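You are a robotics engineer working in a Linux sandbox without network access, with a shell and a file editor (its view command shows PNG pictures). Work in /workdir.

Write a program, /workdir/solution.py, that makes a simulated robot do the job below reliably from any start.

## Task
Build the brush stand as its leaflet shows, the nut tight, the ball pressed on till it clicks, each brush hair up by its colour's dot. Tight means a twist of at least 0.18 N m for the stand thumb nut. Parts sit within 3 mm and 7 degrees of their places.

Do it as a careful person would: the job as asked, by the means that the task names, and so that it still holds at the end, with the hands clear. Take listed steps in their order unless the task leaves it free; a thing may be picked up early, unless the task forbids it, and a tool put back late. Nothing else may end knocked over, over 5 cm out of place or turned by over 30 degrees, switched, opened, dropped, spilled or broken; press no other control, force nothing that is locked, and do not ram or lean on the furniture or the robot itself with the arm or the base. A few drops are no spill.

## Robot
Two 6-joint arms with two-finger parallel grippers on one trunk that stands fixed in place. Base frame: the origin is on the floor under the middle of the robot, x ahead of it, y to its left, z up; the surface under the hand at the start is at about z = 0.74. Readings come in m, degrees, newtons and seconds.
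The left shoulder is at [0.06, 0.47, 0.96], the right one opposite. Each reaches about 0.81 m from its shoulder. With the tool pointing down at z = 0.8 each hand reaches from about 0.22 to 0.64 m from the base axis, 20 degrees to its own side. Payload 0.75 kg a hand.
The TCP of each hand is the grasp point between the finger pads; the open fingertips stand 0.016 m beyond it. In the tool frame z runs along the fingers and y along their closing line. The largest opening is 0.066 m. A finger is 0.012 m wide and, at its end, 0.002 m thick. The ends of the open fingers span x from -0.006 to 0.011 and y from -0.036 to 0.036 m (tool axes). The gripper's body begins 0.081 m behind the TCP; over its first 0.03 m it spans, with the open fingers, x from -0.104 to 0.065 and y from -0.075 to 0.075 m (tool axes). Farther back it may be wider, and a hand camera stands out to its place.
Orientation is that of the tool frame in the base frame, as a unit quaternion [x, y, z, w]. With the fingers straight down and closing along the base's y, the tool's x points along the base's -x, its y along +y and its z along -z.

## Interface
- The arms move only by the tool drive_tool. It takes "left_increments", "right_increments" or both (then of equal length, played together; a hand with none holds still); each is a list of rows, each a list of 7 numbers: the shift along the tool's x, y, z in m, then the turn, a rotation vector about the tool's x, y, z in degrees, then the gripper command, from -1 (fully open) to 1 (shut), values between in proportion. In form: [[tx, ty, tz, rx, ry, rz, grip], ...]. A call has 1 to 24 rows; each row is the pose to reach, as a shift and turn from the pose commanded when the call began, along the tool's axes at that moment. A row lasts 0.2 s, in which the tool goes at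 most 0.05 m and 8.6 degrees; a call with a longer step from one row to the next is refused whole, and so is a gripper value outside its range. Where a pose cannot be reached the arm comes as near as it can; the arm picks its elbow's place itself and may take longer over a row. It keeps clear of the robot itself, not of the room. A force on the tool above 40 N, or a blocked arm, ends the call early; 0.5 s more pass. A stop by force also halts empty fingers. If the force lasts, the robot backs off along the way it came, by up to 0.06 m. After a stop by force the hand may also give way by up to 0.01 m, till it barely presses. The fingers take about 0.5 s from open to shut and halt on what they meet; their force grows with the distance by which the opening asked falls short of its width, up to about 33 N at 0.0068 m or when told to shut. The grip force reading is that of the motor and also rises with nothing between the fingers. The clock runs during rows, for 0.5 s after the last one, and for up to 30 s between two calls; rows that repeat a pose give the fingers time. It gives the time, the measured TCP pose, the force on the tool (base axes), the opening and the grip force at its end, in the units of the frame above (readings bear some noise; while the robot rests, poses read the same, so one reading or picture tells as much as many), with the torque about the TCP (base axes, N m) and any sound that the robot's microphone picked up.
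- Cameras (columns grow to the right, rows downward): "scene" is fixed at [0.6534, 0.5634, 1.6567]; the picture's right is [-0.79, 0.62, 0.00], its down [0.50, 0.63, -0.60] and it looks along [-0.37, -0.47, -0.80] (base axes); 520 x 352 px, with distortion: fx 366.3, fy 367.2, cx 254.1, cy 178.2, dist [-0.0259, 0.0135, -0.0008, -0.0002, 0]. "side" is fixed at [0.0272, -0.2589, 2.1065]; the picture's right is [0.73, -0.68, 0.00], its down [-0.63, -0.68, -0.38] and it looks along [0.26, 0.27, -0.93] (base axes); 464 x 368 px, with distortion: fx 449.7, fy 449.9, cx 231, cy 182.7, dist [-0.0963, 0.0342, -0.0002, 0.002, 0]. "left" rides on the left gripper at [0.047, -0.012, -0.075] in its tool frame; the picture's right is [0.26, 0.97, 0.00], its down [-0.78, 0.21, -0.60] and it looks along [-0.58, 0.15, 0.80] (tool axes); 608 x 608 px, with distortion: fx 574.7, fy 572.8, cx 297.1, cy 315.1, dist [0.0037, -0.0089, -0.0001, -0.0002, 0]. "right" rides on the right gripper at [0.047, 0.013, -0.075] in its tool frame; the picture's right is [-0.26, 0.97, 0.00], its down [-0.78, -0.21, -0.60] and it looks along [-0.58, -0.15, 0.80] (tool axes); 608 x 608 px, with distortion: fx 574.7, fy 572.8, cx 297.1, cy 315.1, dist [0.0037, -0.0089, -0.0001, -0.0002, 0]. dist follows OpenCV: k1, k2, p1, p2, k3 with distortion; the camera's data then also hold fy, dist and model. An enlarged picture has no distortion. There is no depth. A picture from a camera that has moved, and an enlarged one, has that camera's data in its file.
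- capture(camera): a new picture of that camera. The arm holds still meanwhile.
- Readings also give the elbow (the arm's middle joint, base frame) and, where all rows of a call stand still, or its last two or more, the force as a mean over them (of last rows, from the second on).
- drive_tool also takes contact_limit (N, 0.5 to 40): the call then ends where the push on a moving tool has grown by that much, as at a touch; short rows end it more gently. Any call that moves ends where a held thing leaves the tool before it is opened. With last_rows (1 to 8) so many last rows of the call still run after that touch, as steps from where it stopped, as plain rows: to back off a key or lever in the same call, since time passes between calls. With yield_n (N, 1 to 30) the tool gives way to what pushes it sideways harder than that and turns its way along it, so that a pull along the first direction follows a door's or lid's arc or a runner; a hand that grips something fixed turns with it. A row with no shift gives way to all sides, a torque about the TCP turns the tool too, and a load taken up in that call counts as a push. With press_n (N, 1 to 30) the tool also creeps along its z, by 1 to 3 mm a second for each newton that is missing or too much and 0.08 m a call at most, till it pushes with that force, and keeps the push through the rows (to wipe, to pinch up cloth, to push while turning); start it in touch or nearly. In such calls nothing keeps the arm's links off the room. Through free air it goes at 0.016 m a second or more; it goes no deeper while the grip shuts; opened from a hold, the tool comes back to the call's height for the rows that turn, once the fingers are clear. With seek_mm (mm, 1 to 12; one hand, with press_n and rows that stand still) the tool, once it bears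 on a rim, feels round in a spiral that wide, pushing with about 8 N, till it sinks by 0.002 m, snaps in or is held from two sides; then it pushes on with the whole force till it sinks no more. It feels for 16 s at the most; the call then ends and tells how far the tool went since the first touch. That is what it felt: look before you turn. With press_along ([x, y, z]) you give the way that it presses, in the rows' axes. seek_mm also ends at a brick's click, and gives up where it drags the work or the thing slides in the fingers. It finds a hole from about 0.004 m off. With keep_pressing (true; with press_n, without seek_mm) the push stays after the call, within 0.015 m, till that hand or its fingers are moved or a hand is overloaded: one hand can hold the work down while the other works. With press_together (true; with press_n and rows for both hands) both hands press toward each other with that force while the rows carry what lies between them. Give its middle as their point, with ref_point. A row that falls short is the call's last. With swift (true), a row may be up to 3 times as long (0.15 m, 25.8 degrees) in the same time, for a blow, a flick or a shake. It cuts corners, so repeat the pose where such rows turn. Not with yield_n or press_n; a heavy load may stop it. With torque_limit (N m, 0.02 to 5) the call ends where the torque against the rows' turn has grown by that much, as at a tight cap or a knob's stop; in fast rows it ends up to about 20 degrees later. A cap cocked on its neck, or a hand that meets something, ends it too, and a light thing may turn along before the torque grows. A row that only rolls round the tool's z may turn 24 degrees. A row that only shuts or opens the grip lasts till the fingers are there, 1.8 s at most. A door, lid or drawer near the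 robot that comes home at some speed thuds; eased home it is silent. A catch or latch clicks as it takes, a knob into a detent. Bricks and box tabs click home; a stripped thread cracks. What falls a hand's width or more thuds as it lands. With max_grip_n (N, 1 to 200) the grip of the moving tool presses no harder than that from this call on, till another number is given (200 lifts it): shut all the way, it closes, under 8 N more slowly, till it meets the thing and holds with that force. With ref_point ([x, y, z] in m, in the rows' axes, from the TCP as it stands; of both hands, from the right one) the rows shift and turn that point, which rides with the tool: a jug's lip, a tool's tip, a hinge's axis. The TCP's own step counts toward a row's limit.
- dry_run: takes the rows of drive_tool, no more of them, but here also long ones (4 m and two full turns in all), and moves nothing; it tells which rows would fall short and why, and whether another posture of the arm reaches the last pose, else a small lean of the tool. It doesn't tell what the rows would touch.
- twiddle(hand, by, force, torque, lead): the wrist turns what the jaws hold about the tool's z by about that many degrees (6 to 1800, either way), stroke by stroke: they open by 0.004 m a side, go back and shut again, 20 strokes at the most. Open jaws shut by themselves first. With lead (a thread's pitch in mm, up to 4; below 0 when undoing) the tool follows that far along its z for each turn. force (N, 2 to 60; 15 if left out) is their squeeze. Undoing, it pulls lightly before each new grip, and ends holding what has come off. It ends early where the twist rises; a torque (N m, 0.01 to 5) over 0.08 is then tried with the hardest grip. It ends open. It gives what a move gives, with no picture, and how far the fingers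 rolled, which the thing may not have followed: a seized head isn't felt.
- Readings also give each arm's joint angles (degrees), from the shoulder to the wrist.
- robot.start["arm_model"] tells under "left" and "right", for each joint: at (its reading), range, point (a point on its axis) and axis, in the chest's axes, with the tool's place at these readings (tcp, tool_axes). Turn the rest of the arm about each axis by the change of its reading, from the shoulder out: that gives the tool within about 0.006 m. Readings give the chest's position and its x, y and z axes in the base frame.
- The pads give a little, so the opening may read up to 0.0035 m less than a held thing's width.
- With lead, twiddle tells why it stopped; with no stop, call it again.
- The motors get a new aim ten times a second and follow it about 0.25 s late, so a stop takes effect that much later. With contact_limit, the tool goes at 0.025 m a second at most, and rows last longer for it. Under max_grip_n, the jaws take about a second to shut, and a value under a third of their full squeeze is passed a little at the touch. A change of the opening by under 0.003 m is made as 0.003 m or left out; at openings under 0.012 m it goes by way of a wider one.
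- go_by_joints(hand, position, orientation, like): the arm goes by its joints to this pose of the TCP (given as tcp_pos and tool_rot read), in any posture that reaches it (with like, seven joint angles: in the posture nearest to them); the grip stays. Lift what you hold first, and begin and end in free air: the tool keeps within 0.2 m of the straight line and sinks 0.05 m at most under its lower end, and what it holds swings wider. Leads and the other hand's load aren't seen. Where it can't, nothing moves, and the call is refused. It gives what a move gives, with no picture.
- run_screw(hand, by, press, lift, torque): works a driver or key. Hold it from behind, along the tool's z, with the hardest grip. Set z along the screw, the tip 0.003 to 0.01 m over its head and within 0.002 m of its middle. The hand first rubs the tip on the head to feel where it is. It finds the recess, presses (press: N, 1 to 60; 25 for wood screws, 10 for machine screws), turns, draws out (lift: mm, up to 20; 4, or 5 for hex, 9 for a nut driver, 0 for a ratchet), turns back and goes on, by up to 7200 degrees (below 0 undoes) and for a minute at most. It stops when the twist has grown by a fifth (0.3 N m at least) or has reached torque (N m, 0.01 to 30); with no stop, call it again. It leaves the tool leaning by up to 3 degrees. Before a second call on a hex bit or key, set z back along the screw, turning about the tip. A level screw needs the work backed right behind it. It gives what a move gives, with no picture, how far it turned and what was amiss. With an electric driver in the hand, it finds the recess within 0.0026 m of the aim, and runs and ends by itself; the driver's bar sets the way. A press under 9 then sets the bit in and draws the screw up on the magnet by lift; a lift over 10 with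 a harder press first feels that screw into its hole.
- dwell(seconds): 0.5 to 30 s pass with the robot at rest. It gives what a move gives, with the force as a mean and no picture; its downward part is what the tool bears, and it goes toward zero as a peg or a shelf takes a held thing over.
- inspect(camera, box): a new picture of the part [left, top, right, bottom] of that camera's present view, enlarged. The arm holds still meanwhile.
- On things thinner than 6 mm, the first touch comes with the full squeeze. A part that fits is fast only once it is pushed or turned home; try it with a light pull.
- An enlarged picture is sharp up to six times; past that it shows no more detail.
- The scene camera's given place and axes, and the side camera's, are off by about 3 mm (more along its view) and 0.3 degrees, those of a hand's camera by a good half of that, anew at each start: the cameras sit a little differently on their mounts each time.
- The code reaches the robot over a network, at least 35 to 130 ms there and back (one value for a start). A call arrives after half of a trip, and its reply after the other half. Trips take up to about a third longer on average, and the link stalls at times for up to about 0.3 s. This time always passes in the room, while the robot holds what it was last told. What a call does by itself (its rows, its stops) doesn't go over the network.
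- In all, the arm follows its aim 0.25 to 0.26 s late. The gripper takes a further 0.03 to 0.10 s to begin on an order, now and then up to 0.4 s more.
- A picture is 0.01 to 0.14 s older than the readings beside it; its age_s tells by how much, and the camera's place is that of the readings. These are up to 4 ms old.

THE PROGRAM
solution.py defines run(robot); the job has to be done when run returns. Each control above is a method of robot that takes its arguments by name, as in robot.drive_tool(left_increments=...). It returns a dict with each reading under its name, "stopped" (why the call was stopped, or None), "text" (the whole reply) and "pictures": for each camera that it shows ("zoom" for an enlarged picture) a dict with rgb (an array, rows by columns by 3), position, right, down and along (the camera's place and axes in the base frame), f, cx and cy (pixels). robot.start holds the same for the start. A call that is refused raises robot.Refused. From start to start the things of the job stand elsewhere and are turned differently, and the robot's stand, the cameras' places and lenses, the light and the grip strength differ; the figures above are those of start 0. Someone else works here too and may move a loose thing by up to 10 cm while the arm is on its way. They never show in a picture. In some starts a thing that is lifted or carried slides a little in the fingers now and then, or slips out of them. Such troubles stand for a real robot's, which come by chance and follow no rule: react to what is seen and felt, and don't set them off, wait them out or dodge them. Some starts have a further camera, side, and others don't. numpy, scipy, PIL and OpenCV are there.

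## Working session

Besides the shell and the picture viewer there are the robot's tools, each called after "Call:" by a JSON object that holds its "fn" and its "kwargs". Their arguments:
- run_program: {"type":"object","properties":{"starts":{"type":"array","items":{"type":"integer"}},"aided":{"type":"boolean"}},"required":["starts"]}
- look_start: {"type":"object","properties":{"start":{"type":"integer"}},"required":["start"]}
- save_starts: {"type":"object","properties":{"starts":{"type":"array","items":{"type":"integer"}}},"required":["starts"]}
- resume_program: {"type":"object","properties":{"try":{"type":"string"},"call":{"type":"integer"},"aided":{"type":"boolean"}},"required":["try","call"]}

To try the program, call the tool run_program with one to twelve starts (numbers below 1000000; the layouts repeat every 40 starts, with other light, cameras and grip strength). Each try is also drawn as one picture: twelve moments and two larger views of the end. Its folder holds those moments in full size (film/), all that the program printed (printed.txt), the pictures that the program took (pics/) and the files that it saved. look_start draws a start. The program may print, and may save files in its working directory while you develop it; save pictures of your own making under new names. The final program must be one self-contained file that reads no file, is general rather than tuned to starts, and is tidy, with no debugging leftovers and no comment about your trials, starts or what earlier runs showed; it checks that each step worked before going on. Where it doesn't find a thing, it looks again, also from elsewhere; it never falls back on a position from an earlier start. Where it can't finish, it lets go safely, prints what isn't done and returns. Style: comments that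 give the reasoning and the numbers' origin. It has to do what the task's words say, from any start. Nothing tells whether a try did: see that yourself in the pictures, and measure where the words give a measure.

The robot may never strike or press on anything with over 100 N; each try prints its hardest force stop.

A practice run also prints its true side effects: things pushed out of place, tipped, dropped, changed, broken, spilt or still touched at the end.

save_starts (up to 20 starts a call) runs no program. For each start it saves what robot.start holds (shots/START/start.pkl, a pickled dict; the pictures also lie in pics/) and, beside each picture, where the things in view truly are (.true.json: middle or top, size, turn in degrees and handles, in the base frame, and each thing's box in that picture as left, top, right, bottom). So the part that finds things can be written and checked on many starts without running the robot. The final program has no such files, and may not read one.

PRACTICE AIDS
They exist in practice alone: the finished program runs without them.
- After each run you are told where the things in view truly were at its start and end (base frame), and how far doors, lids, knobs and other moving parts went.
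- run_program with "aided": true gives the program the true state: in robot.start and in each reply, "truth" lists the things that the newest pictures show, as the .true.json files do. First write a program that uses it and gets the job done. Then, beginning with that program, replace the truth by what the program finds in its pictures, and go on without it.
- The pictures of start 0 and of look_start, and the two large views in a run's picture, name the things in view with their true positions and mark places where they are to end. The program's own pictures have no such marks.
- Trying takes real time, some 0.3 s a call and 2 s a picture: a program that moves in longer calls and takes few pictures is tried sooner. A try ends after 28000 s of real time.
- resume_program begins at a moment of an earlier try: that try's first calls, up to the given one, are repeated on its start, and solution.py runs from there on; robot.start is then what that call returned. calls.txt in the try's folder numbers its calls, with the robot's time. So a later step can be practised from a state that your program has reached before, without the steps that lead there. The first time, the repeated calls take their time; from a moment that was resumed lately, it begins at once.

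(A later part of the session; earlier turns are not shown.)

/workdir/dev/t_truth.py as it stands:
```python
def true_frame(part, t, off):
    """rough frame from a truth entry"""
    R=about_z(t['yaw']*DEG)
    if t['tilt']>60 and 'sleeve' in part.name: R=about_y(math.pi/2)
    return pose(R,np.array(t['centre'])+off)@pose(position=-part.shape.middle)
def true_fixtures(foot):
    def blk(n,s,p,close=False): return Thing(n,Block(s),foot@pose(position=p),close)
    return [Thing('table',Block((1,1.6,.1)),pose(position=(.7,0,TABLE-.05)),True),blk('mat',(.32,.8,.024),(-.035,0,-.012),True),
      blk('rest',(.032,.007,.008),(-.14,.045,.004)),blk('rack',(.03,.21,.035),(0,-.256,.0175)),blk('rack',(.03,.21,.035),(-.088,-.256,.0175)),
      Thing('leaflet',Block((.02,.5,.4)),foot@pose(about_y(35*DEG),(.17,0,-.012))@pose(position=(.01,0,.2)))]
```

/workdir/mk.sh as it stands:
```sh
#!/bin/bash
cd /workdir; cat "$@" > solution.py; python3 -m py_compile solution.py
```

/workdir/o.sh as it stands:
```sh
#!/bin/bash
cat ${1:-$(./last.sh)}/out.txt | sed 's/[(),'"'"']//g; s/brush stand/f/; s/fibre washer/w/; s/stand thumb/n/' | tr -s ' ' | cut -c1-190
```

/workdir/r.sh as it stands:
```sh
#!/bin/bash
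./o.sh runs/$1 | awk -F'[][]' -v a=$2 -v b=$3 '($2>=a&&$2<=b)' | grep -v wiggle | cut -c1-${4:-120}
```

```bash
cd /workdir && cat src/e_arm.py src/h_planning.py
```

```text
# ---------------------------------------------------------------------------
# One arm: where it truly is, and moving it there without touching anything
# ---------------------------------------------------------------------------

# How far the readings may be out, as standard deviations: six joint zeros, the
# shoulder's place (3) and lean (2), the camera's place (3) and turn (3) on the hand.
ERROR_SIZES = np.r_[[0.4 * DEG] * 3, [2 * DEG] * 3, [4 * MM] * 3, [0.5 * DEG] * 2, [1.5 * MM] * 3, [0.15 * DEG] * 3]
# A joint rests off its command by a sag per N m of weight, and stops short of
# it by a friction band (both from commands against readings in free air).
SAG = np.array([0, 0.165, 0.1, 0.75, 0.3, 0.7]) * DEG
BAND = np.array([0.08, 0.3, 0.3, 0.16, 0.19, 0.18]) * DEG
BAND_PER_LOAD = np.array([0, 0.065, 0.03, 0, 0, 0]) * DEG


class Trouble(Exception):
    """A step did not work; it may be tried again."""


@functools.lru_cache(maxsize=None)
def hand_balls(opening_mm, sign):
    """The hand as balls (x, y, z, radius) in the tool's frame, from pictures of it by the other hand."""
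    balls = [(x, y, -86, 17) for x in (-11, 7) for y in range(-64, 65, 16)]
    balls += [(0, 0, -115, 36), (0, 0, -150, 32), (0, 0, -180, 32), (0, 0, -205, 32)]
    balls += [(-38, 0, -114, 15), (-68, 0, -120, 28), (-90, 0, -112, 28)]
    balls += [(35, -8 * sign, -90, 9), (54, -13 * sign, -82, 14)]
    balls += [(x, sense * (opening_mm / 2 + 14), -64, 14) for x in (-13, 3, 19) for sense in (-1, 1)]
    balls = list(np.array(balls) * MM)
    for sense, height in itertools.product((-1, 1), (16, 13, 9, 5, 0, -5, -11, -17, -24, -31, -39, -47, -55)):
        corners = finger_corners(opening_mm * MM, sense, height * MM)
        for start, end in zip(corners, np.roll(corners, 1, axis=0)):
            count = math.ceil(norm(end - start) / (7 * MM))
            balls += [(*point, 0) for point in np.linspace(start, end, count, endpoint=False)]
    return np.array(balls)


def gap(balls, things):
    """The least distance from these balls to those things."""
    least = 1.0
    for thing in things:
        local = (balls[:, :3] - thing.frame[:3, 3]) @ thing.frame[:3, :3]
        near = ((local - thing.shape.middle) ** 2).sum(1) < (thing.shape.size + balls[:, 3] + min(least, 0.03)) ** 2
        if near.any():
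            least = min(least, (thing.shape.distance(local[near]) - balls[near, 3]).min())
    return least


class Arm:
    def __init__(self, robot, side, obstacles):
        self.robot, self.side, self.obstacles = robot, side, obstacles
        self.sign = 1 if side == "left" else -1
        self.senses = np.array([-self.sign, 1, 1, -self.sign, 1, -self.sign])
        start = robot.start
        self.shoulder = np.round(np.add(start["chest position"], start["arm_model"][side]["point"][1]), 3)
        self.set_errors(np.zeros(len(ERROR_SIZES)))
        self.heard_snap = False
        self.read(start)
        self.mount = inverse(self.reported) @ camera_pose(start["pictures"][side])
        self.mount_doubt = 4 * MM
        self.gains = np.ones(3)
        self.other = None
        self.grip = -1.0
        self.load, self.in_hand = None, None
        self.command, self.aim, self.trend = self.joints, self.joints, np.zeros(6)
        self.command_known = False
        self.unlucky = []

    # -- where the arm is

    def read(self, reply):
        self.reported = pose(Rotation.from_quat(reply[f"{self.side}_tool_rot"]).as_matrix(),
                             reply[f"{self.side}_tcp_pos"])
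        self.joints = np.delete(reply[f"{self.side}_joint angles"], 2) * DEG * self.senses
        self.opening = reply[f"{self.side}_grip_width"]
        self.twist = reply[f"{self.side}_moment"][2]
        self.heard_snap |= "snap" in str(reply.get("heard"))

    def set_errors(self, errors):
        self.errors = errors
        self.base = pose(turn([*errors[9:11], 0]), self.shoulder + errors[6:9])

    def nominal(self, joints):
        return shifted(links(joints)[0], self.shoulder)

    def forward(self, joints):
        return self.base @ links(joints + self.errors[:6])[0]

    def corrected(self, reported, joints):
        """The true pose for a reported one; the pose reading is finer than the joints'."""
        return self.forward(joints) @ inverse(self.nominal(joints)) @ reported

    @property
    def tool(self):
        return self.corrected(self.reported, self.joints)

    @property
    def true_mount(self):
        return nudged(self.mount, self.errors[11:])

    # -- planning

    def solutions(self, tool):
        return [read for joints in postures(inverse(self.base) @ tool) if spare(read := joints - self.errors[:6]) > 0]

    def reach(self, tool, near=None):
        """The posture for a pose, nearest to near or else least twisted; None if there is none."""
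        near = np.zeros(6) if near is None else near
        return min(self.solutions(tool), key=lambda joints: abs(joints - near).sum(), default=None)

    def straight(self, joints, goal, step=5 * MM):
        """Postures along the straight way from these joints to a pose; None if the arm can't follow it."""
        start = self.forward(joints)
        move = difference(goal, start)
        count = max(1, math.ceil(max(norm(move[:3]), 0.1 * norm(move[3:])) / step))
        path = [joints]
        for k in range(1, count + 1):
            path.append(self.reach(nudged(start, move * k / count), path[-1]))
            # A jump means that the wrist flips or passes its straight, singular posture.
            if path[-1] is None or abs(path[-1] - path[-2]).max() > 4 * DEG + 1.2 * DEG * step / MM:
                return None
        return path[1:]

    def arc(self, joints, centre, angle):
        """Postures that turn the tool about the upright through centre, as far as the arm can follow."""
        start, path = self.forward(joints), [joints]
        for part in np.linspace(0, angle, math.ceil(abs(angle) / (6 * DEG)) + 1)[1:]:
            step = self.straight(path[-1], pose(about_z(part), centre) @ shifted(start, -centre), 15 * MM)
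            if step is None:
                break
            path += step
        return path[1:]

    def looking(self, target, distance, azimuth, tilt, roll=0.0, row=-0.22):
        """The pose that shows the target in the upper part of the picture, clear of the fingers."""
        rotation = tool_axes(azimuth, tilt, roll)
        return pose(rotation, target - rotation @ apply(self.mount, distance * unit(np.array([0, row, 1.0]))))

    def balls(self, joints, opening=None, carried=None):
        """Arm, hand and what it carries (a shape and its pose in the hand) as balls in the room."""
        tool, elbow, wrist, _ = links(joints + self.errors[:6])
        hand = hand_balls(round((self.opening if opening is None else opening) / MM), self.sign)
        if carried:
            hand = np.vstack([hand, np.pad(apply(carried[1], carried[0].skin), ((0, 0), (0, 1)))])
        limbs = np.vstack([np.linspace(0 * elbow, elbow, 6), np.linspace(elbow, wrist, 10)])
        points = apply(self.base, np.vstack([apply(tool, hand[:, :3]), limbs]))
        return np.c_[points, np.r_[hand[:, 3], [0.045] * 6, [0.032] * 10]]

    def bulk(self, joints):
        return Thing(f"{self.side} arm", Cluster(self.balls(joints, carried=self.carried)), np.eye(4))

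    def surroundings(self):
        """All that the arm must keep off, the other arm included."""
        return self.obstacles() + [self.other.bulk(self.other.joints)]

    @property
    def carried(self):
        return (self.load.shape, self.in_hand) if self.load else None

    def route(self, goal):
        """Corners of a free way to a posture; None if none is found.

        The direct way is tried first, then ways with the shoulder raised. Failing
        these, two trees of chance steps grow from the ends into open air till they meet.
        """
        def room(joints):
            return gap(self.balls(joints, carried=self.carried), things)

        @functools.lru_cache(maxsize=None)
        def clear(a, b):
            a, b = np.array(a), np.array(b)
            count = 2 + int(abs(b - a) @ (0.6, 0.6, 0.45, 0.2, 0.22, 0.12) / 0.015)
            for joints in np.linspace(a, b, count)[np.argsort(np.arange(count) % 5, kind="stable")]:
                # Lagging joints stray by a centimetre, so keep 2 cm, but less where an end is that tight.
                place = self.forward(joints)[:3, 3]
                if room(joints) < min(0.02, *(there - MM + 0.15 * norm(place - end) for end, there in ends)):
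                    return False
            return True

        def free(*corners):
            return all(clear(tuple(a), tuple(b)) for a, b in itertools.pairwise(sparing_wrist(corners)))

        def branch(tree):
            return max(tree, key=lambda node: node[0] + chance.normal(0, 0.01))[1]

        things, start, chance = self.surroundings(), self.joints, np.random.default_rng(0)
        ends = [(self.forward(end)[:3, 3], min(room(end), max(room(bent(end, end)), 5 * MM))) for end in (start, goal)]
        lifts = np.pad([(0, 0), (-7, 0), (-14, 8), (-22, 4), (-38, 18)], ((0, 0), (1, 3))) * DEG
        for a, b in sorted(itertools.product(range(5), repeat=2), key=sum):
            if free(*(way := [start, *np.clip([start + lifts[a], goal + lifts[b]], LOWEST, HIGHEST), goal])):
                return sparing_wrist(way)[1:]
        trees = [(0, [start])], [(0, [goal])]
        for _, tree in itertools.product(range(500), trees):
            path = branch(tree)
            step = chance.uniform(0.1, 1) * chance.normal(lifts[1], np.array([12, 10, 15, 25, 20, 30]) * DEG)
            if free(path[-1], joints := np.clip(path[-1] + step, LOWEST, HIGHEST)):
                tree.append((min(room(joints), 0.04) + 0.1 * min(self.forward(joints)[2, 3] - TABLE, 0.35), path + [joints]))
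                early, late = (branch(side) for side in trees)
                if free(early[-1], late[-1]):
                    rest, way = early + late[::-1], [start]
                    while len(rest) > 1:
                        rest = next(rest[k:] for k in range(len(rest) - 1, 0, -1) if k == 1 or free(rest[0], rest[k]))
                        way.append(rest[0])
                    return sparing_wrist(way)[1:]
        return None

    # -- moving

    def jump(self, goal):
        """Go to a near posture by the joints. Unlike rows, this needs no knowledge of the last command."""
        joints = goal - SAG * gravity_torques(goal)
        tool = self.nominal(joints)
        self.check(joints, self.robot.go_by_joints(
            hand=self.side, position=tool[:3, 3].tolist(), orientation=Rotation.from_matrix(tool[:3, :3]).as_quat().tolist(),
            like=np.insert(joints * self.senses / DEG, 2, 0).tolist()))
        self.aim, self.command_known = goal, True

    def check(self, command, reply):
        """Take in a move's reply. If it stopped, fell short or took another posture, the command is unknown."""
        self.read(reply)
        self.command = command
        if reply["stopped"] or "out of reach" in reply["text"] or abs(self.joints - command).max() > 20 * DEG:
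            self.command, self.aim, self.command_known = self.joints, self.joints, False
            raise Trouble(reply["stopped"] or f"the {self.side} arm did not get there")

    def follow(self, path, pace=1.0, rest=2, push=0.0, **options):
        """Drive through these postures, leading each joint by its sag and friction.

        push is a force with which the fingertips are to bear down.
        """
        commands = [self.command]
        for joints in path:
            step = joints - self.aim
            self.trend = np.where(abs(step) > 0.02 * DEG, np.sign(step), self.trend)
            self.aim = joints
            load = gravity_torques(joints, push)
            goal = joints - SAG * load + self.trend * (BAND + BAND_PER_LOAD * abs(load))
            commands += self.rows_between(commands[-1], goal, pace)
        self.send(commands[1:] + commands[-1:] * rest, **options)

    def rows_between(self, start, goal, pace):
        """A joint move cut into rows that keep under a row's 0.05 m and 8.6 degrees."""
        count = 1
        while True:
            rows = np.linspace(start, goal, count + 1)
            poses = [self.nominal(joints) for joints in rows]
            steps = np.linalg.norm(np.reshape([difference(a, b) for a, b in zip(poses, poses[1:])], (-1, 2, 3)), axis=2)
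            excess = max(*steps.max(0) / (0.04, 8 * DEG), abs(goal - start).max() / count / (14 * DEG)) / pace
            if excess <= 1:
                return list(rows[1:])
            count = math.ceil(count * excess)

    def send(self, commands, **options):
        for begin in range(0, len(commands), 24):
            batch = commands[begin:begin + 24]
            back = inverse(self.nominal(self.command))
            steps = [back @ self.nominal(joints) for joints in batch]
            rows = [[*step[:3, 3].tolist(), *(turn_vector(step) / DEG).tolist(), self.grip] for step in steps]
            self.check(batch[-1], self.robot.drive_tool(**{f"{self.side}_increments": rows}, **options))

    def travel(self, goal):
        """Go to a posture through free air. Rows can't bend the wrist through straight, so that is left to a jump."""
        if not self.command_known:
            self.jump(self.joints)
        corners = [] if np.allclose(goal, self.aim) else self.route(goal)
        if corners is None:
            raise Trouble(f"no free way for the {self.side} arm")
        for _, (corner, *rest) in itertools.groupby(corners, key=lambda joints: joints[4] > 0):
            if corner[4] * self.aim[4] < 0:
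                self.jump(corner)
            self.follow([corner, *rest], pace=0.8)

    def slide(self, goal, step=5 * MM, **options):
        """Go straight to a pose, a step to a row."""
        path = self.straight(self.aim, goal, step)
        if path is None:
            raise Trouble(f"the {self.side} arm can't go straight there")
        self.follow(path, **options)

    @property
    def aimed(self):
        return self.forward(self.aim)

    def move_to(self, goal, step=5 * MM, **options):
        """Slide to a pose, allowing for the amount by which the tool now misses its aim."""
        self.slide(nudged(goal, difference(self.aimed, self.tool)), step, **options)

    def move_by(self, shift, step=5 * MM, **options):
        self.slide(shifted(self.aimed, shift), step, **options)

    def home_in(self, goal, tolerance):
        """Bring the load to a pose from above.

        Each arrival scatters by half a millimetre, and friction spoils small corrections.
        So it arrives anew, always from the same side, until one arrival is good.
        """
        aim = goal @ inverse(self.in_hand)
        run_up = 12 * MM * Z + 4 * MM * np.cross(Z, unit(goal[:3, 3] - self.shoulder))
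        for attempt in range(1, 11):
            self.slide(shifted(aim, run_up), 7 * MM, rest=0)
            self.slide(aim, 3 * MM, rest=0)
            here = self.tool @ self.in_hand
            miss = difference(goal, here)
            if max(norm(miss[:2]) / tolerance, abs(miss[2]) / (2.5 * MM), norm(miss[3:]) / (1.5 * DEG)) < 0.4 + 0.07 * attempt:
                return
            aim = nudged(here, miss * max(1 / attempt, 0.4)) @ inverse(here) @ aim

    def wiggle(self, radius):
        """Once round a small level circle, which frees the joints' friction and a part on a chamfer."""
        ring = [shifted(self.aimed, shift) for shift in circle(0 * Z, radius, 8)[0]]
        self.follow([joints for goal in ring if (joints := self.reach(goal, self.aim)) is not None] + [self.aim])

    def park(self):
        """Draw back in front of the own shoulder, out of the other arm's way."""
        self.travel(self.reach(pose(tool_axes(0, 0), self.shoulder + (0.2, 0, 0.12))))

    def open(self, width=WIDEST):
        grip = float(max(1 - 2 * width / WIDEST, -1))
        if grip != self.grip:
            self.grip = grip
            self.send([self.command] * 2)

    def shut(self):
        self.grip = 1.0
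        self.send([self.command] * 4)

    def holds(self, part):
        """Whether the shut fingers stand as wide as the part; their pads give by up to 3.5 mm."""
        return self.grip == 1 and -4.5 * MM < self.opening - part.width < 1.5 * MM

    # -- looking

    def look(self):
        return View(self.robot.capture(camera=self.side)["pictures"][self.side], self)

    def look_closely(self, point, radius):
        """An enlarged picture of a ball of this radius about the point."""
        picture = self.robot.start["pictures"][self.side]
        width = picture["rgb"].shape[1]
        local = apply(inverse(self.tool @ self.true_mount), point)
        scale = picture["f"] / max(local[2], 0.02)
        # Six times is as much as the camera resolves.
        half = int(np.clip(radius * scale, width / 12, width / 2))
        x, y = np.clip(local[:2] * scale + (picture["cx"], picture["cy"]), half, width - half).astype(int).tolist()
        reply = self.robot.inspect(camera=self.side, box=[x - half, y - half, x + half, y + half])
        return View(reply["pictures"]["zoom"], self)


# ---------------------------------------------------------------------------
# Choosing an arm and a grip that suit both ends of a move
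# ---------------------------------------------------------------------------

# The pads pinch a part's axis 6 mm behind the fingertips.
PINCH = 6 * MM
# From this far back along the fingers the camera sees a part above the fingertips.
BACK_OFF = 45 * MM

# slant is the angle in degrees between the fingers and the part's axis, and floor the
# height in the part of the fingertips' lower corner. In a shallow grip that corner
# stays 1.3 mm inside the part's outline, so that one lying flat can be taken.
# Only the ball can be held with a roll, the pads not square to its axis.
Grip = collections.namedtuple("Grip", "slant floor shallow roll", defaults=[0])


@functools.lru_cache(maxsize=50000)
def holding(part, azimuth, grip):
    """The tool's pose in the frame of a part that it holds from this azimuth."""
    sine, cosine = abs(math.sin(grip.slant * DEG)), abs(math.cos(grip.slant * DEG))
    depth, floor = PINCH, grip.floor
    if grip.shallow and part.slender:
        depth = (np.interp(floor, *part.shape.profile.T[::-1]) - 1.3 * MM - 5.6 * MM * cosine) / max(sine, 0.5)
    elif grip.shallow and abs(grip.slant) < 70:
        floor = max(floor, 1.3 * MM)
    pinch = pose(tool_axes(azimuth * DEG, grip.slant * DEG, grip.roll * DEG), (floor + depth * cosine + 5.6 * MM * sine) * Z)
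    return pinch @ pose(position=(-FINGER_MIDDLE, 0, depth - FINGER_TIP))


def grip_of(in_hand):
    """The azimuth and grip nearest to how a part sits in the hand."""
    tool = inverse(in_hand)
    sense = 1 if np.cross(tool[:3, 2], tool[:3, 1])[2] > 0 else -1
    if abs(tool[2, 1]) < 0.15:
        azimuth, roll = heading(tool[:, 1]) - math.pi / 2, 0
    else:
        azimuth, roll = heading(sense * tool[:, 2]), math.atan(-tool[2, 1] / tool[2, 0])
    slant = math.atan2(tool[:3, 2] @ level(azimuth), -tool[2, 2])
    height = apply(tool, (FINGER_MIDDLE, 0, FINGER_TIP - PINCH))[2]
    floor = height - PINCH * abs(math.cos(slant)) - 5.6 * MM * abs(math.sin(slant))
    return azimuth / DEG, Grip(slant / DEG, floor, True, roll / DEG)


def behind(tool, distance):
    return tool @ pose(position=-distance * Z)


def strain(path):
    """How unfit postures are for fine work: near full stretch or a joint's stop, wrist nearly straight or much twisted."""
    path = np.array(path)
    return (np.interp(path[:, 2].min() / DEG, (24, 34, 60), (7, 1.3, 0)) + np.interp(spare(path) / DEG, (0, 4.7), (7, 0))
            + np.interp(abs(path[:, 4]).min() / DEG, (0, 10, 25), (12.5, 1.5, 0))
            + 0.15 * abs(path[:, 3]).max() + 0.1 * abs(path[:, 5]).max())


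class Stance:
    """A posture that holds a part at rest, with the ways from there upward and back along the fingers."""

    def __init__(self, arm, part, frame, azimuth, grip, hold, joints, lift, things):
        self.arm, self.part, self.frame, self.azimuth, self.grip = arm, part, frame, azimuth, grip
        self.hold, self.joints, self.lift, self.things = hold, joints, lift, things
        # What has gone wrong once is better tried in another way.
        self.strain = strain([joints]) + 2 * sum(abs(joints - other).max() < 12 * DEG for other in arm.unlucky)
        self.in_hole = part.slender and frame[2, 2] > 0.9
        self.above = self.behind = self.opening = None

    def crowding(self):
        """The cost of these ways, with the best opening of the fingers; infinite if there is no room.

        It is worked out only when asked for, and sets the ways' ends and the opening.
        """
        arm, tool = self.arm, self.frame @ self.hold
        # In a shallow grip the fingertips are meant to touch the ground.
        margin = -0.8 * MM if self.grip.shallow else 1 * MM
        # Only the fingers may come close to anything, and only to the ground and to a stand that they work at.
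        close = [thing for thing in self.things
                 if isinstance(thing.shape, Slab) or thing.close and norm((thing.frame - self.frame)[:2, 3]) < 0.05]
        strangers, itself = [thing for thing in self.things if thing not in close], Thing("itself", self.part.shape, self.frame)
        # A second thing between the fingers would trap the hand.
        throat = np.array([(*apply(tool, -depth * MM * Z), 8 * MM) for depth in range(15, 70, 10)])
        if gap(arm.balls(self.joints, self.part.width), self.things) < margin or gap(throat, strangers) < 0:
            return math.inf
        up, back = (arm.straight(self.joints, goal, 15 * MM) for goal in (shifted(tool, self.lift * Z), behind(tool, BACK_OFF)))
        if not (up and back):
            return math.inf
        self.above, self.behind, path = up[-1], back[-1], [self.joints, *back, *up]
        firm = [thing for thing in self.things if thing.close and not isinstance(thing.shape, Slab)]
        least, tightest = math.inf, 4.5 * MM if self.in_hole else margin + 1 * MM
        for play, cost in ((14 * MM, 0), (7 * MM, 0.7)):
            room = 12 * MM
            for joints in path:
                balls = arm.balls(joints, self.part.width + play)
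                room = min(room, gap(balls, strangers), gap(balls[balls[:, 3] > 0], firm) - 3 * MM)
                if room < tightest or gap(balls, [*close, itself]) < margin:
                    break
            else:
                if (cost := cost + 3 * (1 - room / (12 * MM))) < least:
                    least, self.opening = cost, self.part.width + play
            if least <= 0.7:
                break
        extra = strain(path) - strain(path[:1])
        # A standing brush has enough other ways to be choosy.
        return least + extra if self.strain + extra < (6 if self.in_hole else 13) else math.inf

    def needs(self, part, frame):
        """Whether the arm needs the room that a part would take in this pose."""
        things = [Thing(part.name, part.shape, frame)]
        return any(gap(self.arm.balls(joints, self.opening), things) < 12 * MM for joints in (self.joints, self.above, self.behind))


@contextlib.contextmanager
def wary_of(stance):
    """The stance counts as unlucky unless what is done with it comes to its end."""
    stance.arm.unlucky.append(stance.joints)
    yield
    stance.arm.unlucky.pop()


def headroom(part, frame, things):
    """How far above this pose a part is clear, by 3 mm, of the post or hole that it stands on or in."""
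    tops = ground(frame[:3, 3] + grid((18 * MM, 18 * MM), 3 * MM), things)[..., 2]
    return max(tops.max() - apply(frame, part.shape.skin)[:, 2].min(), 0) + 3 * MM


def stances(arms, part, frames, grips):
    """All stances within reach for a part in one of these poses, the fingers level or pointing down."""
    found, things = [], [thing for thing in arms[0].obstacles() if thing is not part]
    for frame in frames:
        lift = max(headroom(part, frame, things) + 14 * MM, 30 * MM)
        for grip, azimuth in itertools.product(grips, range(0, 360, 10)):
            tool = frame @ (hold := holding(part, azimuth, grip))
            if tool[2, 2] < 0.05:
                found += [Stance(arm, part, frame, azimuth, grip, hold, joints, lift, things)
                          for arm in arms for joints in arm.solutions(tool) if spare(joints) > 1 * DEG]
    return found


def last_resort(arms, part):
    """A stance in which the very fingertips get hold of a small part, bred from chance ones; or None.

    The pads may come askew, for they turn the part square as they shut. Both
    they and the part reach at least 2.5 mm beyond the point that is pinched.
    """
    def judged(arm, spin, values):
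        azimuth, tilt, roll, across, depth, height = values = np.clip(values, least, most)
        rotation = tool_axes(heading(part.middle - arm.shoulder) + azimuth * DEG, tilt * DEG, (spin + roll) * DEG)
        tool = (pose(rotation, apply(part.frame, height * Z))
                @ pose(position=(across * MM - FINGER_MIDDLE, 0, depth * MM - FINGER_TIP)))
        askew = 0 if part.shape.smooth else abs(rotation[:, 1] @ part.axis)
        if askew > 0.7 or (joints := arm.reach(tool)) is None or spare(joints) < 1 * DEG:
            return []
        hold, balls = inverse(part.frame) @ tool, arm.balls(joints, part.width + 7 * MM)
        stance = Stance(arm, part, part.frame, *grip_of(inverse(hold)), hold, joints, 30 * MM, things)
        crowding = max(0, 3 - 3 * gap(balls, things) / MM) + max(0, 3 - gap(balls, strangers) / (4 * MM))
        return [(stance.strain + crowding + 12 * askew + 0.4 * (abs(across) - depth), stance, spin, values)]

    things = [thing for thing in arms[0].obstacles() if thing is not part]
    strangers, chance = [thing for thing in things if not thing.close], np.random.default_rng(0)
    low, high = (part.shape.middle[2],) * 2 if part.shape.smooth else (2.5 * MM, part.shape.height - 2.5 * MM)
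    least, most = np.array([(-70, -20, -25, -3.5, 2.5, low), (70, 80, 25, 3.5, 6, high)])
    found = [item for arm, spin in itertools.product(arms, (0, 180))
             for values in chance.uniform(least, most, (4000, 6)) for item in judged(arm, spin, values)]
    for spread in (0.08, 0.06, 0.04, 0.03, 0.02, 0.01):
        found += [item for _, stance, spin, values in sorted(found, key=first)[:40] * 15
                  for item in judged(stance.arm, spin, chance.normal(values, spread * (most - least)))]
    return next((stance for _, stance, _, _ in sorted(found, key=first) if stance.crowding < math.inf), None)


def best_move(starts, ends):
    """The best two stances, one of each, that have the same grip; None if there are none."""
    pairs, alike = [], collections.defaultdict(list)
    for end in ends:
        alike[end.arm, end.grip].append(end)
    for start in starts:
        # A shallow grip holds a brush only weakly, and one that stands has no need of it.
        for end in () if start.in_hole and start.grip.shallow else alike[start.arm, start.grip]:
            if not start.part.keyed or (start.azimuth - end.azimuth) % 90 == 0:
                effort = 0.5 * start.strain + end.strain + 0.1 * abs(start.joints - end.joints).sum()
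                pairs.append((effort + 0.03 * abs(end.grip.slant - end.part.slants[0]), start, end))
    least, best = math.inf, None
    for cost, start, end in sorted(pairs, key=first):
        if cost < least and cost + end.crowding < least and cost + end.crowding + start.crowding < least:
            least, best = cost + end.crowding + start.crowding, (start, end)
    return best


def vantage(arm, points, screens, wish, avoid=()):
    """A posture from which the camera sees these points past the screens.

    wish gives the cost of a direction of view, and avoid is room to be left free.
    """
    target, options, things = np.mean(points, axis=0), [], [*arm.surroundings(), *avoid]
    for distance, azimuth, tilt in itertools.product((0.17, 0.22, 0.28, 0.36), range(-75, 76, 15), (-15, 0, 15, 30, 42)):
        tool = arm.looking(target, distance, heading(target - arm.shoulder) + azimuth * DEG, tilt * DEG)
        if (joints := arm.reach(tool)) is not None and strain([joints]) < 4:
            eye = (tool @ arm.mount)[:3, 3]
            hidden = np.mean([gap(np.pad(np.linspace(point, eye, 60)[4:], ((0, 0), (0, 1))), screens) < 2 * MM for point in points])
            options.append((wish(unit(target - eye)) + 3 * (distance + hidden) + 0.05 * abs(joints - arm.joints).sum(), joints))
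    roomy = (joints for _, joints in sorted(options, key=first) if gap(arm.balls(joints), things) > 20 * MM)
    for joints in itertools.islice(roomy, 4):
        if arm.route(joints) is not None:
            return joints
    raise Trouble(f"the {arm.side} arm has nowhere to look from")
```

```bash
cd /workdir && cat src/i_bench.py
```

```text
# ---------------------------------------------------------------------------
# The bench: what is where, and the looking that keeps this true
# ---------------------------------------------------------------------------

class Bench:
    def __init__(self, robot):
        self.robot = robot
        self.foot = Thing("foot", foot_shape(), close=True, paint="white")
        self.foot_doubtful = False
        self.stack, self.brushes = stack_parts(), brush_parts()
        self.parts = self.stack + self.brushes
        _, _, self.sockets, _, self.guide, _, self.nut, self.ball = self.stack
        # Until the bench has been seen, all the room up to a standing brush's hair counts as taken.
        self.fixtures = [Thing("unknown", Block((1.0, 1.6, 0.2)), pose(position=(0.65, 0, TABLE + 0.105)))]
        self.board = None
        self.arms = left, right = [Arm(robot, side, self.obstacles) for side in ("left", "right")]
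        left.other, right.other = right, left
        self.chance = np.random.default_rng(0)

    def others(self, *but):
        return [thing for thing in (self.foot, *self.fixtures, *self.parts) if thing.frame is not None and thing not in but]

    def obstacles(self):
        """All that stands in the arms' way. A brush that isn't surely elsewhere may be in any empty hole of the racks."""
        things = self.others(*(arm.load for arm in self.arms))
        missing = [brush for brush in self.brushes if not brush.taken and (brush.frame is None or brush.doubtful and brush.axis[2] < 0.9)]
        if missing and self.board is not None:
            things += [Thing("unseen brush", missing[0].shape, pose(position=hole)) for hole in rack_holes(self.board)
                       if not any(thing.slender and norm((thing.frame[:3, 3] - hole)[:2]) < 0.02 for thing in self.others())]
        return things

    def stand(self):
        return [self.foot] + [part for part in self.stack if part.fitted]

    def place_of(self, part):
        """Where a part belongs. A brush follows the holes, for the discs have some play on the post."""
        seat = self.foot.frame @ part.seat
        if not (part.slender and self.guide.fitted):
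            return seat
        low, high = (min((apply(disc.frame, station(k, HOLE_RING, 3 * MM)) for k in range(8)),
                         key=lambda hole: norm(hole - seat[:3, 3])) for disc in (self.sockets, self.guide))
        return pose(None, (*(low + high)[:2] / 2, seat[2, 3]))

    def centre(self, part):
        """The post centres a part better than a picture can tell. Its turn stays as measured, and a nut's or ball's height."""
        place = self.place_of(part)[:3, 3]
        if part in (self.nut, self.ball):
            place[2] = part.frame[2, 3]
        part.frame, part.close = pose(about_z(heading(part.frame[:, 0])), place), True

    def nearer_arm(self, point):
        """The arm nearer to a point, with its fingers out of the picture and the other arm out of its way."""
        arm = min(self.arms, key=lambda arm: norm(arm.shoulder - point))
        arm.other.park()
        arm.open()
        return arm

    # -- the survey

    def overlook(self, arm, target):
        """A picture of a place from high above, as steep as the arm can reach."""
        arm.open()
        for tilt in range(-15, 50, 10):
            joints = arm.reach(arm.looking(target, 0.42, heading(target - arm.shoulder), tilt * DEG))
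            if joints is not None and gap(arm.balls(joints), arm.surroundings()) > 10 * MM:
                arm.travel(joints)
                break
        return arm.look()

    def sweep(self, arm, shift=0 * Z):
        """Overlapping pictures of an arm's half of the bench."""
        rows = (0.02, 0.18, 0.34) if arm.side == "left" else (-0.08, -0.22, -0.36)
        views = [self.overlook(arm, self.foot.frame[:3, 3] + shift * (1, arm.sign, 0) + (x, y, 0))
                 for k, y in enumerate(rows) for x in (-0.21, -0.05, 0.11)[::(-1) ** k]]
        arm.park()
        return views

    def circle_foot(self, arm):
        """Pictures of the foot from postures as unlike each other as can be had."""
        target, things, options = apply(self.foot.frame, 40 * MM * Z), arm.surroundings(), []
        for distance, azimuth, tilt, roll in self.chance.uniform((0.22, -50, 0, -60), (0.42, 50, 50, 60), (600, 4)):
            azimuth = heading(target - arm.shoulder) + azimuth * DEG
            joints = arm.reach(arm.looking(target, distance, azimuth, tilt * DEG, roll * DEG, row=-0.1))
            if joints is not None and gap(arm.balls(joints), things) > 20 * MM:
                options.append((distance, joints))
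        if not options:
            raise Trouble(f"the {arm.side} arm can't get a view of the foot")
        options = np.array([joints for _, joints in sorted(options, key=first)[:60]])
        weights, chosen, views = (3, 3, 2, 1, 1, 1), [arm.joints], []
        for _ in range(8):
            chosen.append(options[cdist(options * weights, np.multiply(chosen, weights)).min(1).argmax()])
        for joints in sorted(chosen[1:], key=lambda joints: joints[3]):
            arm.travel(joints)
            views.append(arm.look())
        return views

    def survey(self):
        """Calibrate both arms on the foot, whose dots make a good target, and find everything else."""
        views, sightings = [], []

        def take_in(new):
            views.extend(new)
            sightings.extend(Sighting(view, fit) for view in new if (fit := find_foot(self.foot.shape, view)))
            if sightings:
                self.foot.frame, _ = calibrate(self.arms, sightings)

        for arm in self.arms:
            arm.set_errors(0 * arm.errors)
            arm.park()
        for y, x in itertools.product((0, 0.25, -0.2), (0.5, 0.3)):
            if not sightings:
                take_in([self.overlook(self.arms[0], np.array([x, y, MAT]) + self.chance.uniform(-0.03, 0.03, 3))])
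        if not sightings:
            raise Trouble("the foot is not to be seen")
        for arm in self.arms:
            take_in(self.circle_foot(arm))
            take_in(self.sweep(arm))
        # A sound sighting misfits by 2 to 5 standard deviations. A few worse ones
        # are bad fits; more of them mean that the foot was moved meanwhile.
        for _ in range(5):
            self.foot.frame, misfits = calibrate(self.arms, sightings)
            if misfits.max() < 8:
                break
            del sightings[misfits.argmax()]
        if misfits.max() > 20 or any(sum(sighting.view.arm is arm for sighting in sightings) < 5 for arm in self.arms):
            raise Trouble("the views of the foot don't agree")
        # The foot stands 3 cm beyond the board's middle, unless it has been moved.
        board = self.foot.frame @ pose(position=-0.03 * X)
        for view in views:
            view.arm.mount_doubt = 1.5 * MM
            view.relocate()
        self.find_fixtures(views, board)
        self.find(self.parts, views)

    def find_fixtures(self, views, board):
        for view in views:
            view.balance(board)
        self.board = find_board(views, board)
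        self.fixtures = [*furniture(), *board_fixtures(self.board), find_leaflet(views, self.board)]

    # -- finding things again

    def find(self, parts, views, sides=(0.54, 1.2)):
        """Look for parts on and round the board: the large ones first, for they may hide the small."""
        for view in views:
            view.balance(self.board)
        cells = apply(self.board, 0.03 * X) + grid(sides, CELL)
        holes = np.array([*rack_holes(self.board), *(self.place_of(brush)[:3, 3] for brush in self.brushes if self.guide.fitted)])
        for kind in ((True, False), (False, True), (False, False)):
            find_parts([part for part in parts if (part.keyed, part.slender) == kind], views, cells, holes, self.others())

    def take_stock(self):
        """Find all loose parts anew, each time from somewhat other places. Those not seen keep their last place."""
        self.arms[1].park()
        shift = self.chance.uniform((-0.07, -0.06, 0), (0.07, 0.08, 0))
        views = [view for arm in self.arms for view in self.sweep(arm, shift)]
        before = {part: part.frame for part in self.parts if not part.fitted}
        for part in before:
            part.frame = None
        self.find_fixtures(views, self.board)
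        self.find(list(before), views, (0.62, 1.5))
        for part, frame in before.items():
            if part.frame is None:
                part.frame, part.doubtful = frame, True

    def views_round(self, points, radius, screens):
        """Three enlarged pictures of a place, from low down, across its length and from directions unlike each other."""
        def wish(direction):
            return (2 * abs(direction[2] + 0.55) + 40 * abs(direction @ (points[-1] - points[0]))
                    + 4 * max((direction @ unit(middle - view.eye) for view in views), default=0))

        middle, views = np.mean(points, axis=0), []
        arm = self.nearer_arm(middle)
        for _ in range(3):
            arm.travel(vantage(arm, points, screens, wish))
            views.append(arm.look_closely(middle, radius))
            views[-1].balance(self.board)
        return views

    def confirm(self, part):
        """Look closely where a part is believed to be. If it is there, take its exact pose; else forget its place."""
        others = self.others(part)
        for _ in range(2):
            believed = part.middle
            views = self.views_round(apply(part.frame, np.outer((0.5, 1.5), part.shape.middle)), part.shape.size + 18 * MM, others)
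            part.frame = examine(part, part.frame, views, others)
            if likeness(part, part.frame, views, others) < 0.4:
                part.frame = None
                return False
            # Farther off than this, it may have been cut by a picture's edge.
            if norm(part.middle - believed) < 10 * MM:
                break
        return True

    def guesses(self, part):
        """Where to look for a part: where it was last, at its place, round about, and then anywhere on the bench."""
        last = self.place_of(part) if part.frame is None else part.frame
        if part.frame is not None:
            yield last
            if norm((last - self.place_of(part))[:2, 3]) < 10 * MM:
                yield shifted(self.place_of(part), part.drop * Z)
        yield from part.guesses
        spot = np.array([*last[:2, 3], MAT])
        arm = self.nearer_arm(spot)
        self.find([part], [self.overlook(arm, target) for target in circle(spot, 0.11, 5)[0]])
        yield from part.guesses[:4]
        self.take_stock()
        yield from part.guesses

    def locate(self, part):
        tried = []
        for guess in self.guesses(part):
            middle, part.frame = apply(guess, part.shape.middle), None
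            if all(norm(middle - other) > 10 * MM for other in tried):
                tried.append(middle)
                part.frame = guess
                if self.confirm(part):
                    part.guesses = []
                    return
        raise Trouble(f"the {part.name} is not to be seen")

    def move_stand(self, frame):
        """Take the foot to be in this pose, level on the board, and all that is on it to have gone along."""
        back, self.foot.frame = inverse(self.foot.frame), pose(about_z(heading(frame[:, 0])), (*frame[:2, 3], MAT))
        for part in self.parts:
            if part.fitted:
                part.frame = self.foot.frame @ back @ part.frame

    def fit_disc(self, disc, views, doubt):
        """A fit of a disc on the post; its square hole lets it turn by 4 degrees either way."""
        return max((Fit(disc.shape, disc.frame @ pose(about_z(angle * DEG)), views, [doubt, doubt, 0.3 * MM, 1e-4, 1e-4, 4 * DEG],
                        self.others(disc), reach=10) for angle in (0, -4, 4, -8, 8)), key=lambda fit: fit.hits)

    def locate_stand(self):
        """Find the foot again, with all that is on it, and see how the discs with the holes are turned."""
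        arm = self.nearer_arm(self.foot.middle)
        for target in circle(self.foot.middle, 0.06, 5)[0]:
            if fit := find_foot(Group(self.stand()), self.overlook(arm, target)):
                self.move_stand(fit.frame)
                break
        loose = self.others(self.foot, *(part for part in self.parts if part.fitted))
        views = self.views_round([apply(self.foot.frame, 55 * MM * Z)], 0.1, loose)
        fit = Fit(self.foot.shape, self.foot.frame, views, [3 * MM] * 3 + [1e-4, 1e-4, 3 * DEG], self.others(self.foot),
                  pivot=0 * Z, reach=14)
        if fit.support < 0.45:
            raise Trouble("the stand is not to be seen")
        self.move_stand(fit.frame)
        self.foot_doubtful = False
        for disc in (self.sockets, self.guide):
            if disc.fitted:
                disc.frame = self.fit_disc(disc, views, 0.5 * MM).frame
                self.centre(disc)

    # -- measuring from close by

    def measure(self, part, views, reach, doubt=(3 * MM, 3 * MM, 1.5 * MM)):
        """Refine the pose of a part at rest that is within reach of where it is believed to be."""
        if in_rack(part, part.frame):
            part.frame = shifted(part.frame, (MAT - part.frame[2, 3]) * Z)
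        others, lean = self.others(part), (2 if part.keyed else 0.3) * DEG
        slips = [(aligned(part, part.frame, view, reach, others) - part.frame)[:3, 3] for view in views]
        doubt, axes = [*doubt, lean, lean, 5 * DEG], None
        if part.slender:
            # One camera sees only a short piece of it, which tells little of its lean or its place along itself.
            lean = (0.05 if views[0].arm is views[-1].arm else 2) * DEG
            doubt, axes = [2 * MM, 2 * MM, 0.3 * MM, lean, lean, lean], part.frame[:3, :3]
        fit = max((Fit(part.shape, part.frame, views, doubt, others, axes=axes, reach=10, slips=slips)
                   for slips in (0, slips)), key=lambda fit: fit.hits)
        # Where nothing is, grain and chance edges give a support of up to a third.
        if fit.support < 0.42:
            raise Trouble(f"the {part.name} is not where it should be")
        part.frame = fit.frame

    def stand_shift(self, view):
        """How far from its known place a view shows the stand, which is the error left in that view's pose."""
        stand = self.stand()
        fit = Fit(Group(stand), self.foot.frame, [view], [0.5 * MM] * 3 + [1e-4] * 3, self.others(*stand), reach=10)
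        shift = (fit.frame - self.foot.frame)[:3, 3]
        if fit.count > 100 and (fit.support < 0.35 or norm(shift[:2]) > 3 * MM):
            self.foot_doubtful = True
            raise Trouble("the stand has moved")
        return shift * (fit.hits > 60)

    def hole_shift(self, view, hole):
        """How far from where it is expected a view shows a hole of the racks."""
        shape, guess, others = rack_hole_shape(), pose(position=hole), [brush for brush in self.brushes if brush.frame is not None]
        fit = Fit(shape, match(shape, guess, view, 6 * MM, others, Z)[1], [view], [2 * MM, 2 * MM, *[1e-5] * 4], others, reach=3)
        return (fit.frame - guess)[:3, 3] * (fit.support > 0.42)

    def at_stand(self, frame):
        return norm((frame - self.foot.frame)[:2, 3]) < 0.05

    def as_seen(self, part, goal, view):
        """A part's goal, shifted to where a view shows the stand or the rack that it is at."""
        if in_rack(part, goal):
            return shifted(goal, self.hole_shift(view, (*goal[:2, 3], MAT)))
        return shifted(goal, self.stand_shift(view)) if self.at_stand(goal) else goal

    def watch(self, arm, views):
        """Measure how the load sits in the hand; it may have slid or swivelled between the pads."""
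        part, tool, others = arm.load, arm.tool, self.others(arm.load)
        pinch = apply(inverse(arm.in_hand), (FINGER_MIDDLE, 0, FINGER_TIP - PINCH))
        axes, doubt = tool[:3, :3], [1 * MM, 0.5 * MM, 1 * MM, 0.7 * DEG, 3 * DEG, 2 * DEG]
        if part.slender:
            # If it were free to, a fit would slide along the handle's taper to suit a blurred width.
            axes, doubt = axes @ swing(Z, arm.in_hand[:3, 2] * (1, 0, 1)), [1 * MM, 0.5 * MM, 0.3 * MM, 1 * DEG, 3 * DEG, 1 * DEG]

        def fit_from(guess):
            return Fit(part.shape, guess, views, doubt, others, axes=axes, pivot=pinch, reach=10)

        fit = fit_from(tool @ arm.in_hand)
        if fit.support < 0.75:
            # Each step swings the part's far end by about 3 mm. One outline of the ball can't tell its swing.
            at_pinch, step = tool @ arm.in_hand @ pose(position=pinch), 3 * MM / part.shape.size * tool[:3, 1]
            guesses = [nudged(at_pinch, np.r_[0 * Z, k * step]) @ pose(position=-pinch)
                       for k in ([0] if part.shape.smooth else range(-6, 7))]
            slid = max((fit_from(aligned(part, guess, views[-1], 8 * MM, others)) for guess in guesses), key=lambda fit: fit.hits)
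            fit = slid if slid.hits > 1.15 * fit.hits else fit
        if fit.support < 0.42 or not arm.holds(part):
            raise Trouble(f"the {part.name} has slipped")
        part.frame, arm.in_hand = fit.frame, inverse(tool) @ fit.frame
```

```bash
cd /workdir && ./r.sh runs/046_start127 950 1030 | cut -c1-200 | head -70
```

```text
cat: runs/runs/046_start127/out.txt: No such file or directory
```

```bash
cd /workdir && cat r.sh; ./r.sh 046_start127 950 1030 | cut -c1-200 | head -70; echo; ./r.sh 046_start128 925 1050 | cut -c1-200 | head -80
```

```text
#!/bin/bash
./o.sh runs/$1 | awk -F'[][]' -v a=$2 -v b=$3 '($2>=a&&$2<=b)' | grep -v wiggle | cut -c1-${4:-120}
[954] lower True 8 calls -1.7 [0. 0.2]
[958] measure 0.98/163 err [-0.5 -0.8 0.8] lean 0/T180 h -0.2
[958] DONE fit black brush
[958] PLAN white brush right slant 0 strain 0.1 0.0 crowd 0.0 0.0 HALT [ 0.425 -0.23 ] lean 0 cpu 8
[960] TROUBLE in travel : no free way for the right arm []
[962] DONE recover
[974] locate_stand 0.53 [514.5 -4.13]
[974] holes [err [0.0 0.0 0.5] lean 0 yaw -2.6/T0-3 err [0.0 0.0 1.0] lean 0 yaw -2.0/T0-2] -1.2
[981] confirm white brush True 0.92 err [1.4 -1.2 -1.0] lean 0/T180 cpu 2
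[981] PLAN white brush right slant 0 strain 0.1 0.0 crowd 0.0 0.0 HALT [ 0.425 -0.23 ] lean 0 cpu 8
[982] TROUBLE in travel : no free way for the right arm []
[984] DONE recover
[1024] FIND cpu 5 missing [] []
[1024] DONE take_stock
[1024] PLAN white brush right slant 0 strain 0.2 0.2 crowd 0.0 0.0 HALT [ 0.425 -0.23 ] lean 0 cpu 10
[1025] TROUBLE in travel : no free way for the right arm []
[1027] DONE recover
[1027] PLAN purple brush right slant 78 strain 0.5 0.3 crowd 0.8 0.0 cpu 2

[928] lower True 8 calls -2.1 [-0.6 -0.4]
[932] measure 0.98/162 err [0.5 0.7 0.7] lean 0/T180 h -0.3
[932] DONE fit black brush
[932] PLAN white brush right slant 0 strain 0.0 0.0 crowd 0.0 0.0 HALT [ 0.365 -0.074] lean 0 cpu 8
[934] TROUBLE in travel : no free way for the right arm []
[936] DONE recover
[944] confirm white brush True 0.96 err [-1.3 1.0 -0.2] lean 0/T180 cpu 2
[944] PLAN white brush right slant 20 strain 0.2 0.2 crowd 0.4 0.0 HALT [ 0.365 -0.074] lean 0 cpu 8
[947] measure 0.96/85 err [-1.5 0.9 0.0] lean 0/T180 h -47.0
[950] measure 0.91/178 err [-1.6 1.0 0.0] lean 0/T180 h -47.0
[953] picked 8.6 [33.1]
[959] watch 0.94/102 [ 0. 1.4 -0.1] [-0.7 0.4 0.3] err [-0.9 1.0 -0.3] lean 1/T179
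[959] hole 0.95 [ 0.3 -0.4 -0. ]
[969] home_in 5 [-0.5 0.2 -0. ]
[971] watch 0.95/111 [-0. -0.2 0.1] [ 0.1 -0. -0. ] err [-0.1 1.0 -0.0] lean 0/T180
[971] hole 0.90 [ 0.3 -0.5 0. ]
[982] lower False 11 calls 4.7 [-127. -239.2]
[986] measure 0.42/155 err [-0.6 -2.7 -7.2] lean 2/T174 h -47.1
[997] confirm white brush False 0.60 err [7.4 9.4 -9.3] lean 2/T174 cpu 3
[1007] FIND cpu 1 missing [] [white brush err [-0.0 0.8 -2.3] lean 6/T174]
[1046] FIND cpu 6 missing [] []
[1046] DONE take_stock
[1046] TROUBLE in locate : the white brush is not to be seen [0.96 0.96 0.96]
[1048] DONE recover
```

```bash
cd /workdir && cat dev/rp.py; cat dev/full.py; cat mkd.sh; cat py
```

```text
"""offline replay: R=Replay('033_start54'); job,args=R.at('find',170); R.view(call)"""
from all import *
import off
exec('def state'+open('/workdir/dev/t_dbg.py').read().split('def state')[1].split('def restore')[0],off.__dict__); set_state=off.set_state
class Replay:
    def __init__(s,run):
        S,s.log=shots('/workdir/runs/'+run); s.S={x['call']:x for x in S}; s.job=Job(Fake(s.log))
        s.notes=[l[1] for l in s.log if l[0]=='note' and 'state' in l[1]]
    def view(s,c):
        x=s.S[c]; A=s.job.arms[x['cam']=='right']; keep=dict(A.__dict__); A.read(x['read']); v=View(dict(x['pic'],rgb=rgb(x)),A); A.__dict__.update(keep); v.call=c; v.truth=x['truth']; return v
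    def load(s,k):
        set_state(s.job,k['state']); N={p.name:p for p in s.job.parts}; N.update({a.side:a for a in s.job.arms})
        return s.job,[[s.view(c) for c in a] if isinstance(a,list) else N.get(a) for a in k['args']]
    def at(s,name,n): return s.load([k for k in s.notes if k['name']==name and k['state']['n']<=n][-1])
    def views(s,a,b): return [s.view(c) for c in s.S if a<=c<=b]
def main(robot):
    job=Job(robot); job.build(); say('UNDONE',job.undone()); print(len(job.undone()),'undone')
#!/bin/bash
cd /workdir; ./mk.sh src/[a-y]_*.py dev/t_log.py dev/t_truth.py dev/t_dbg.py "$@"
#!/bin/bash
PYTHONPATH=$PYTHONPATH:/workdir/dev exec python "$@"
```

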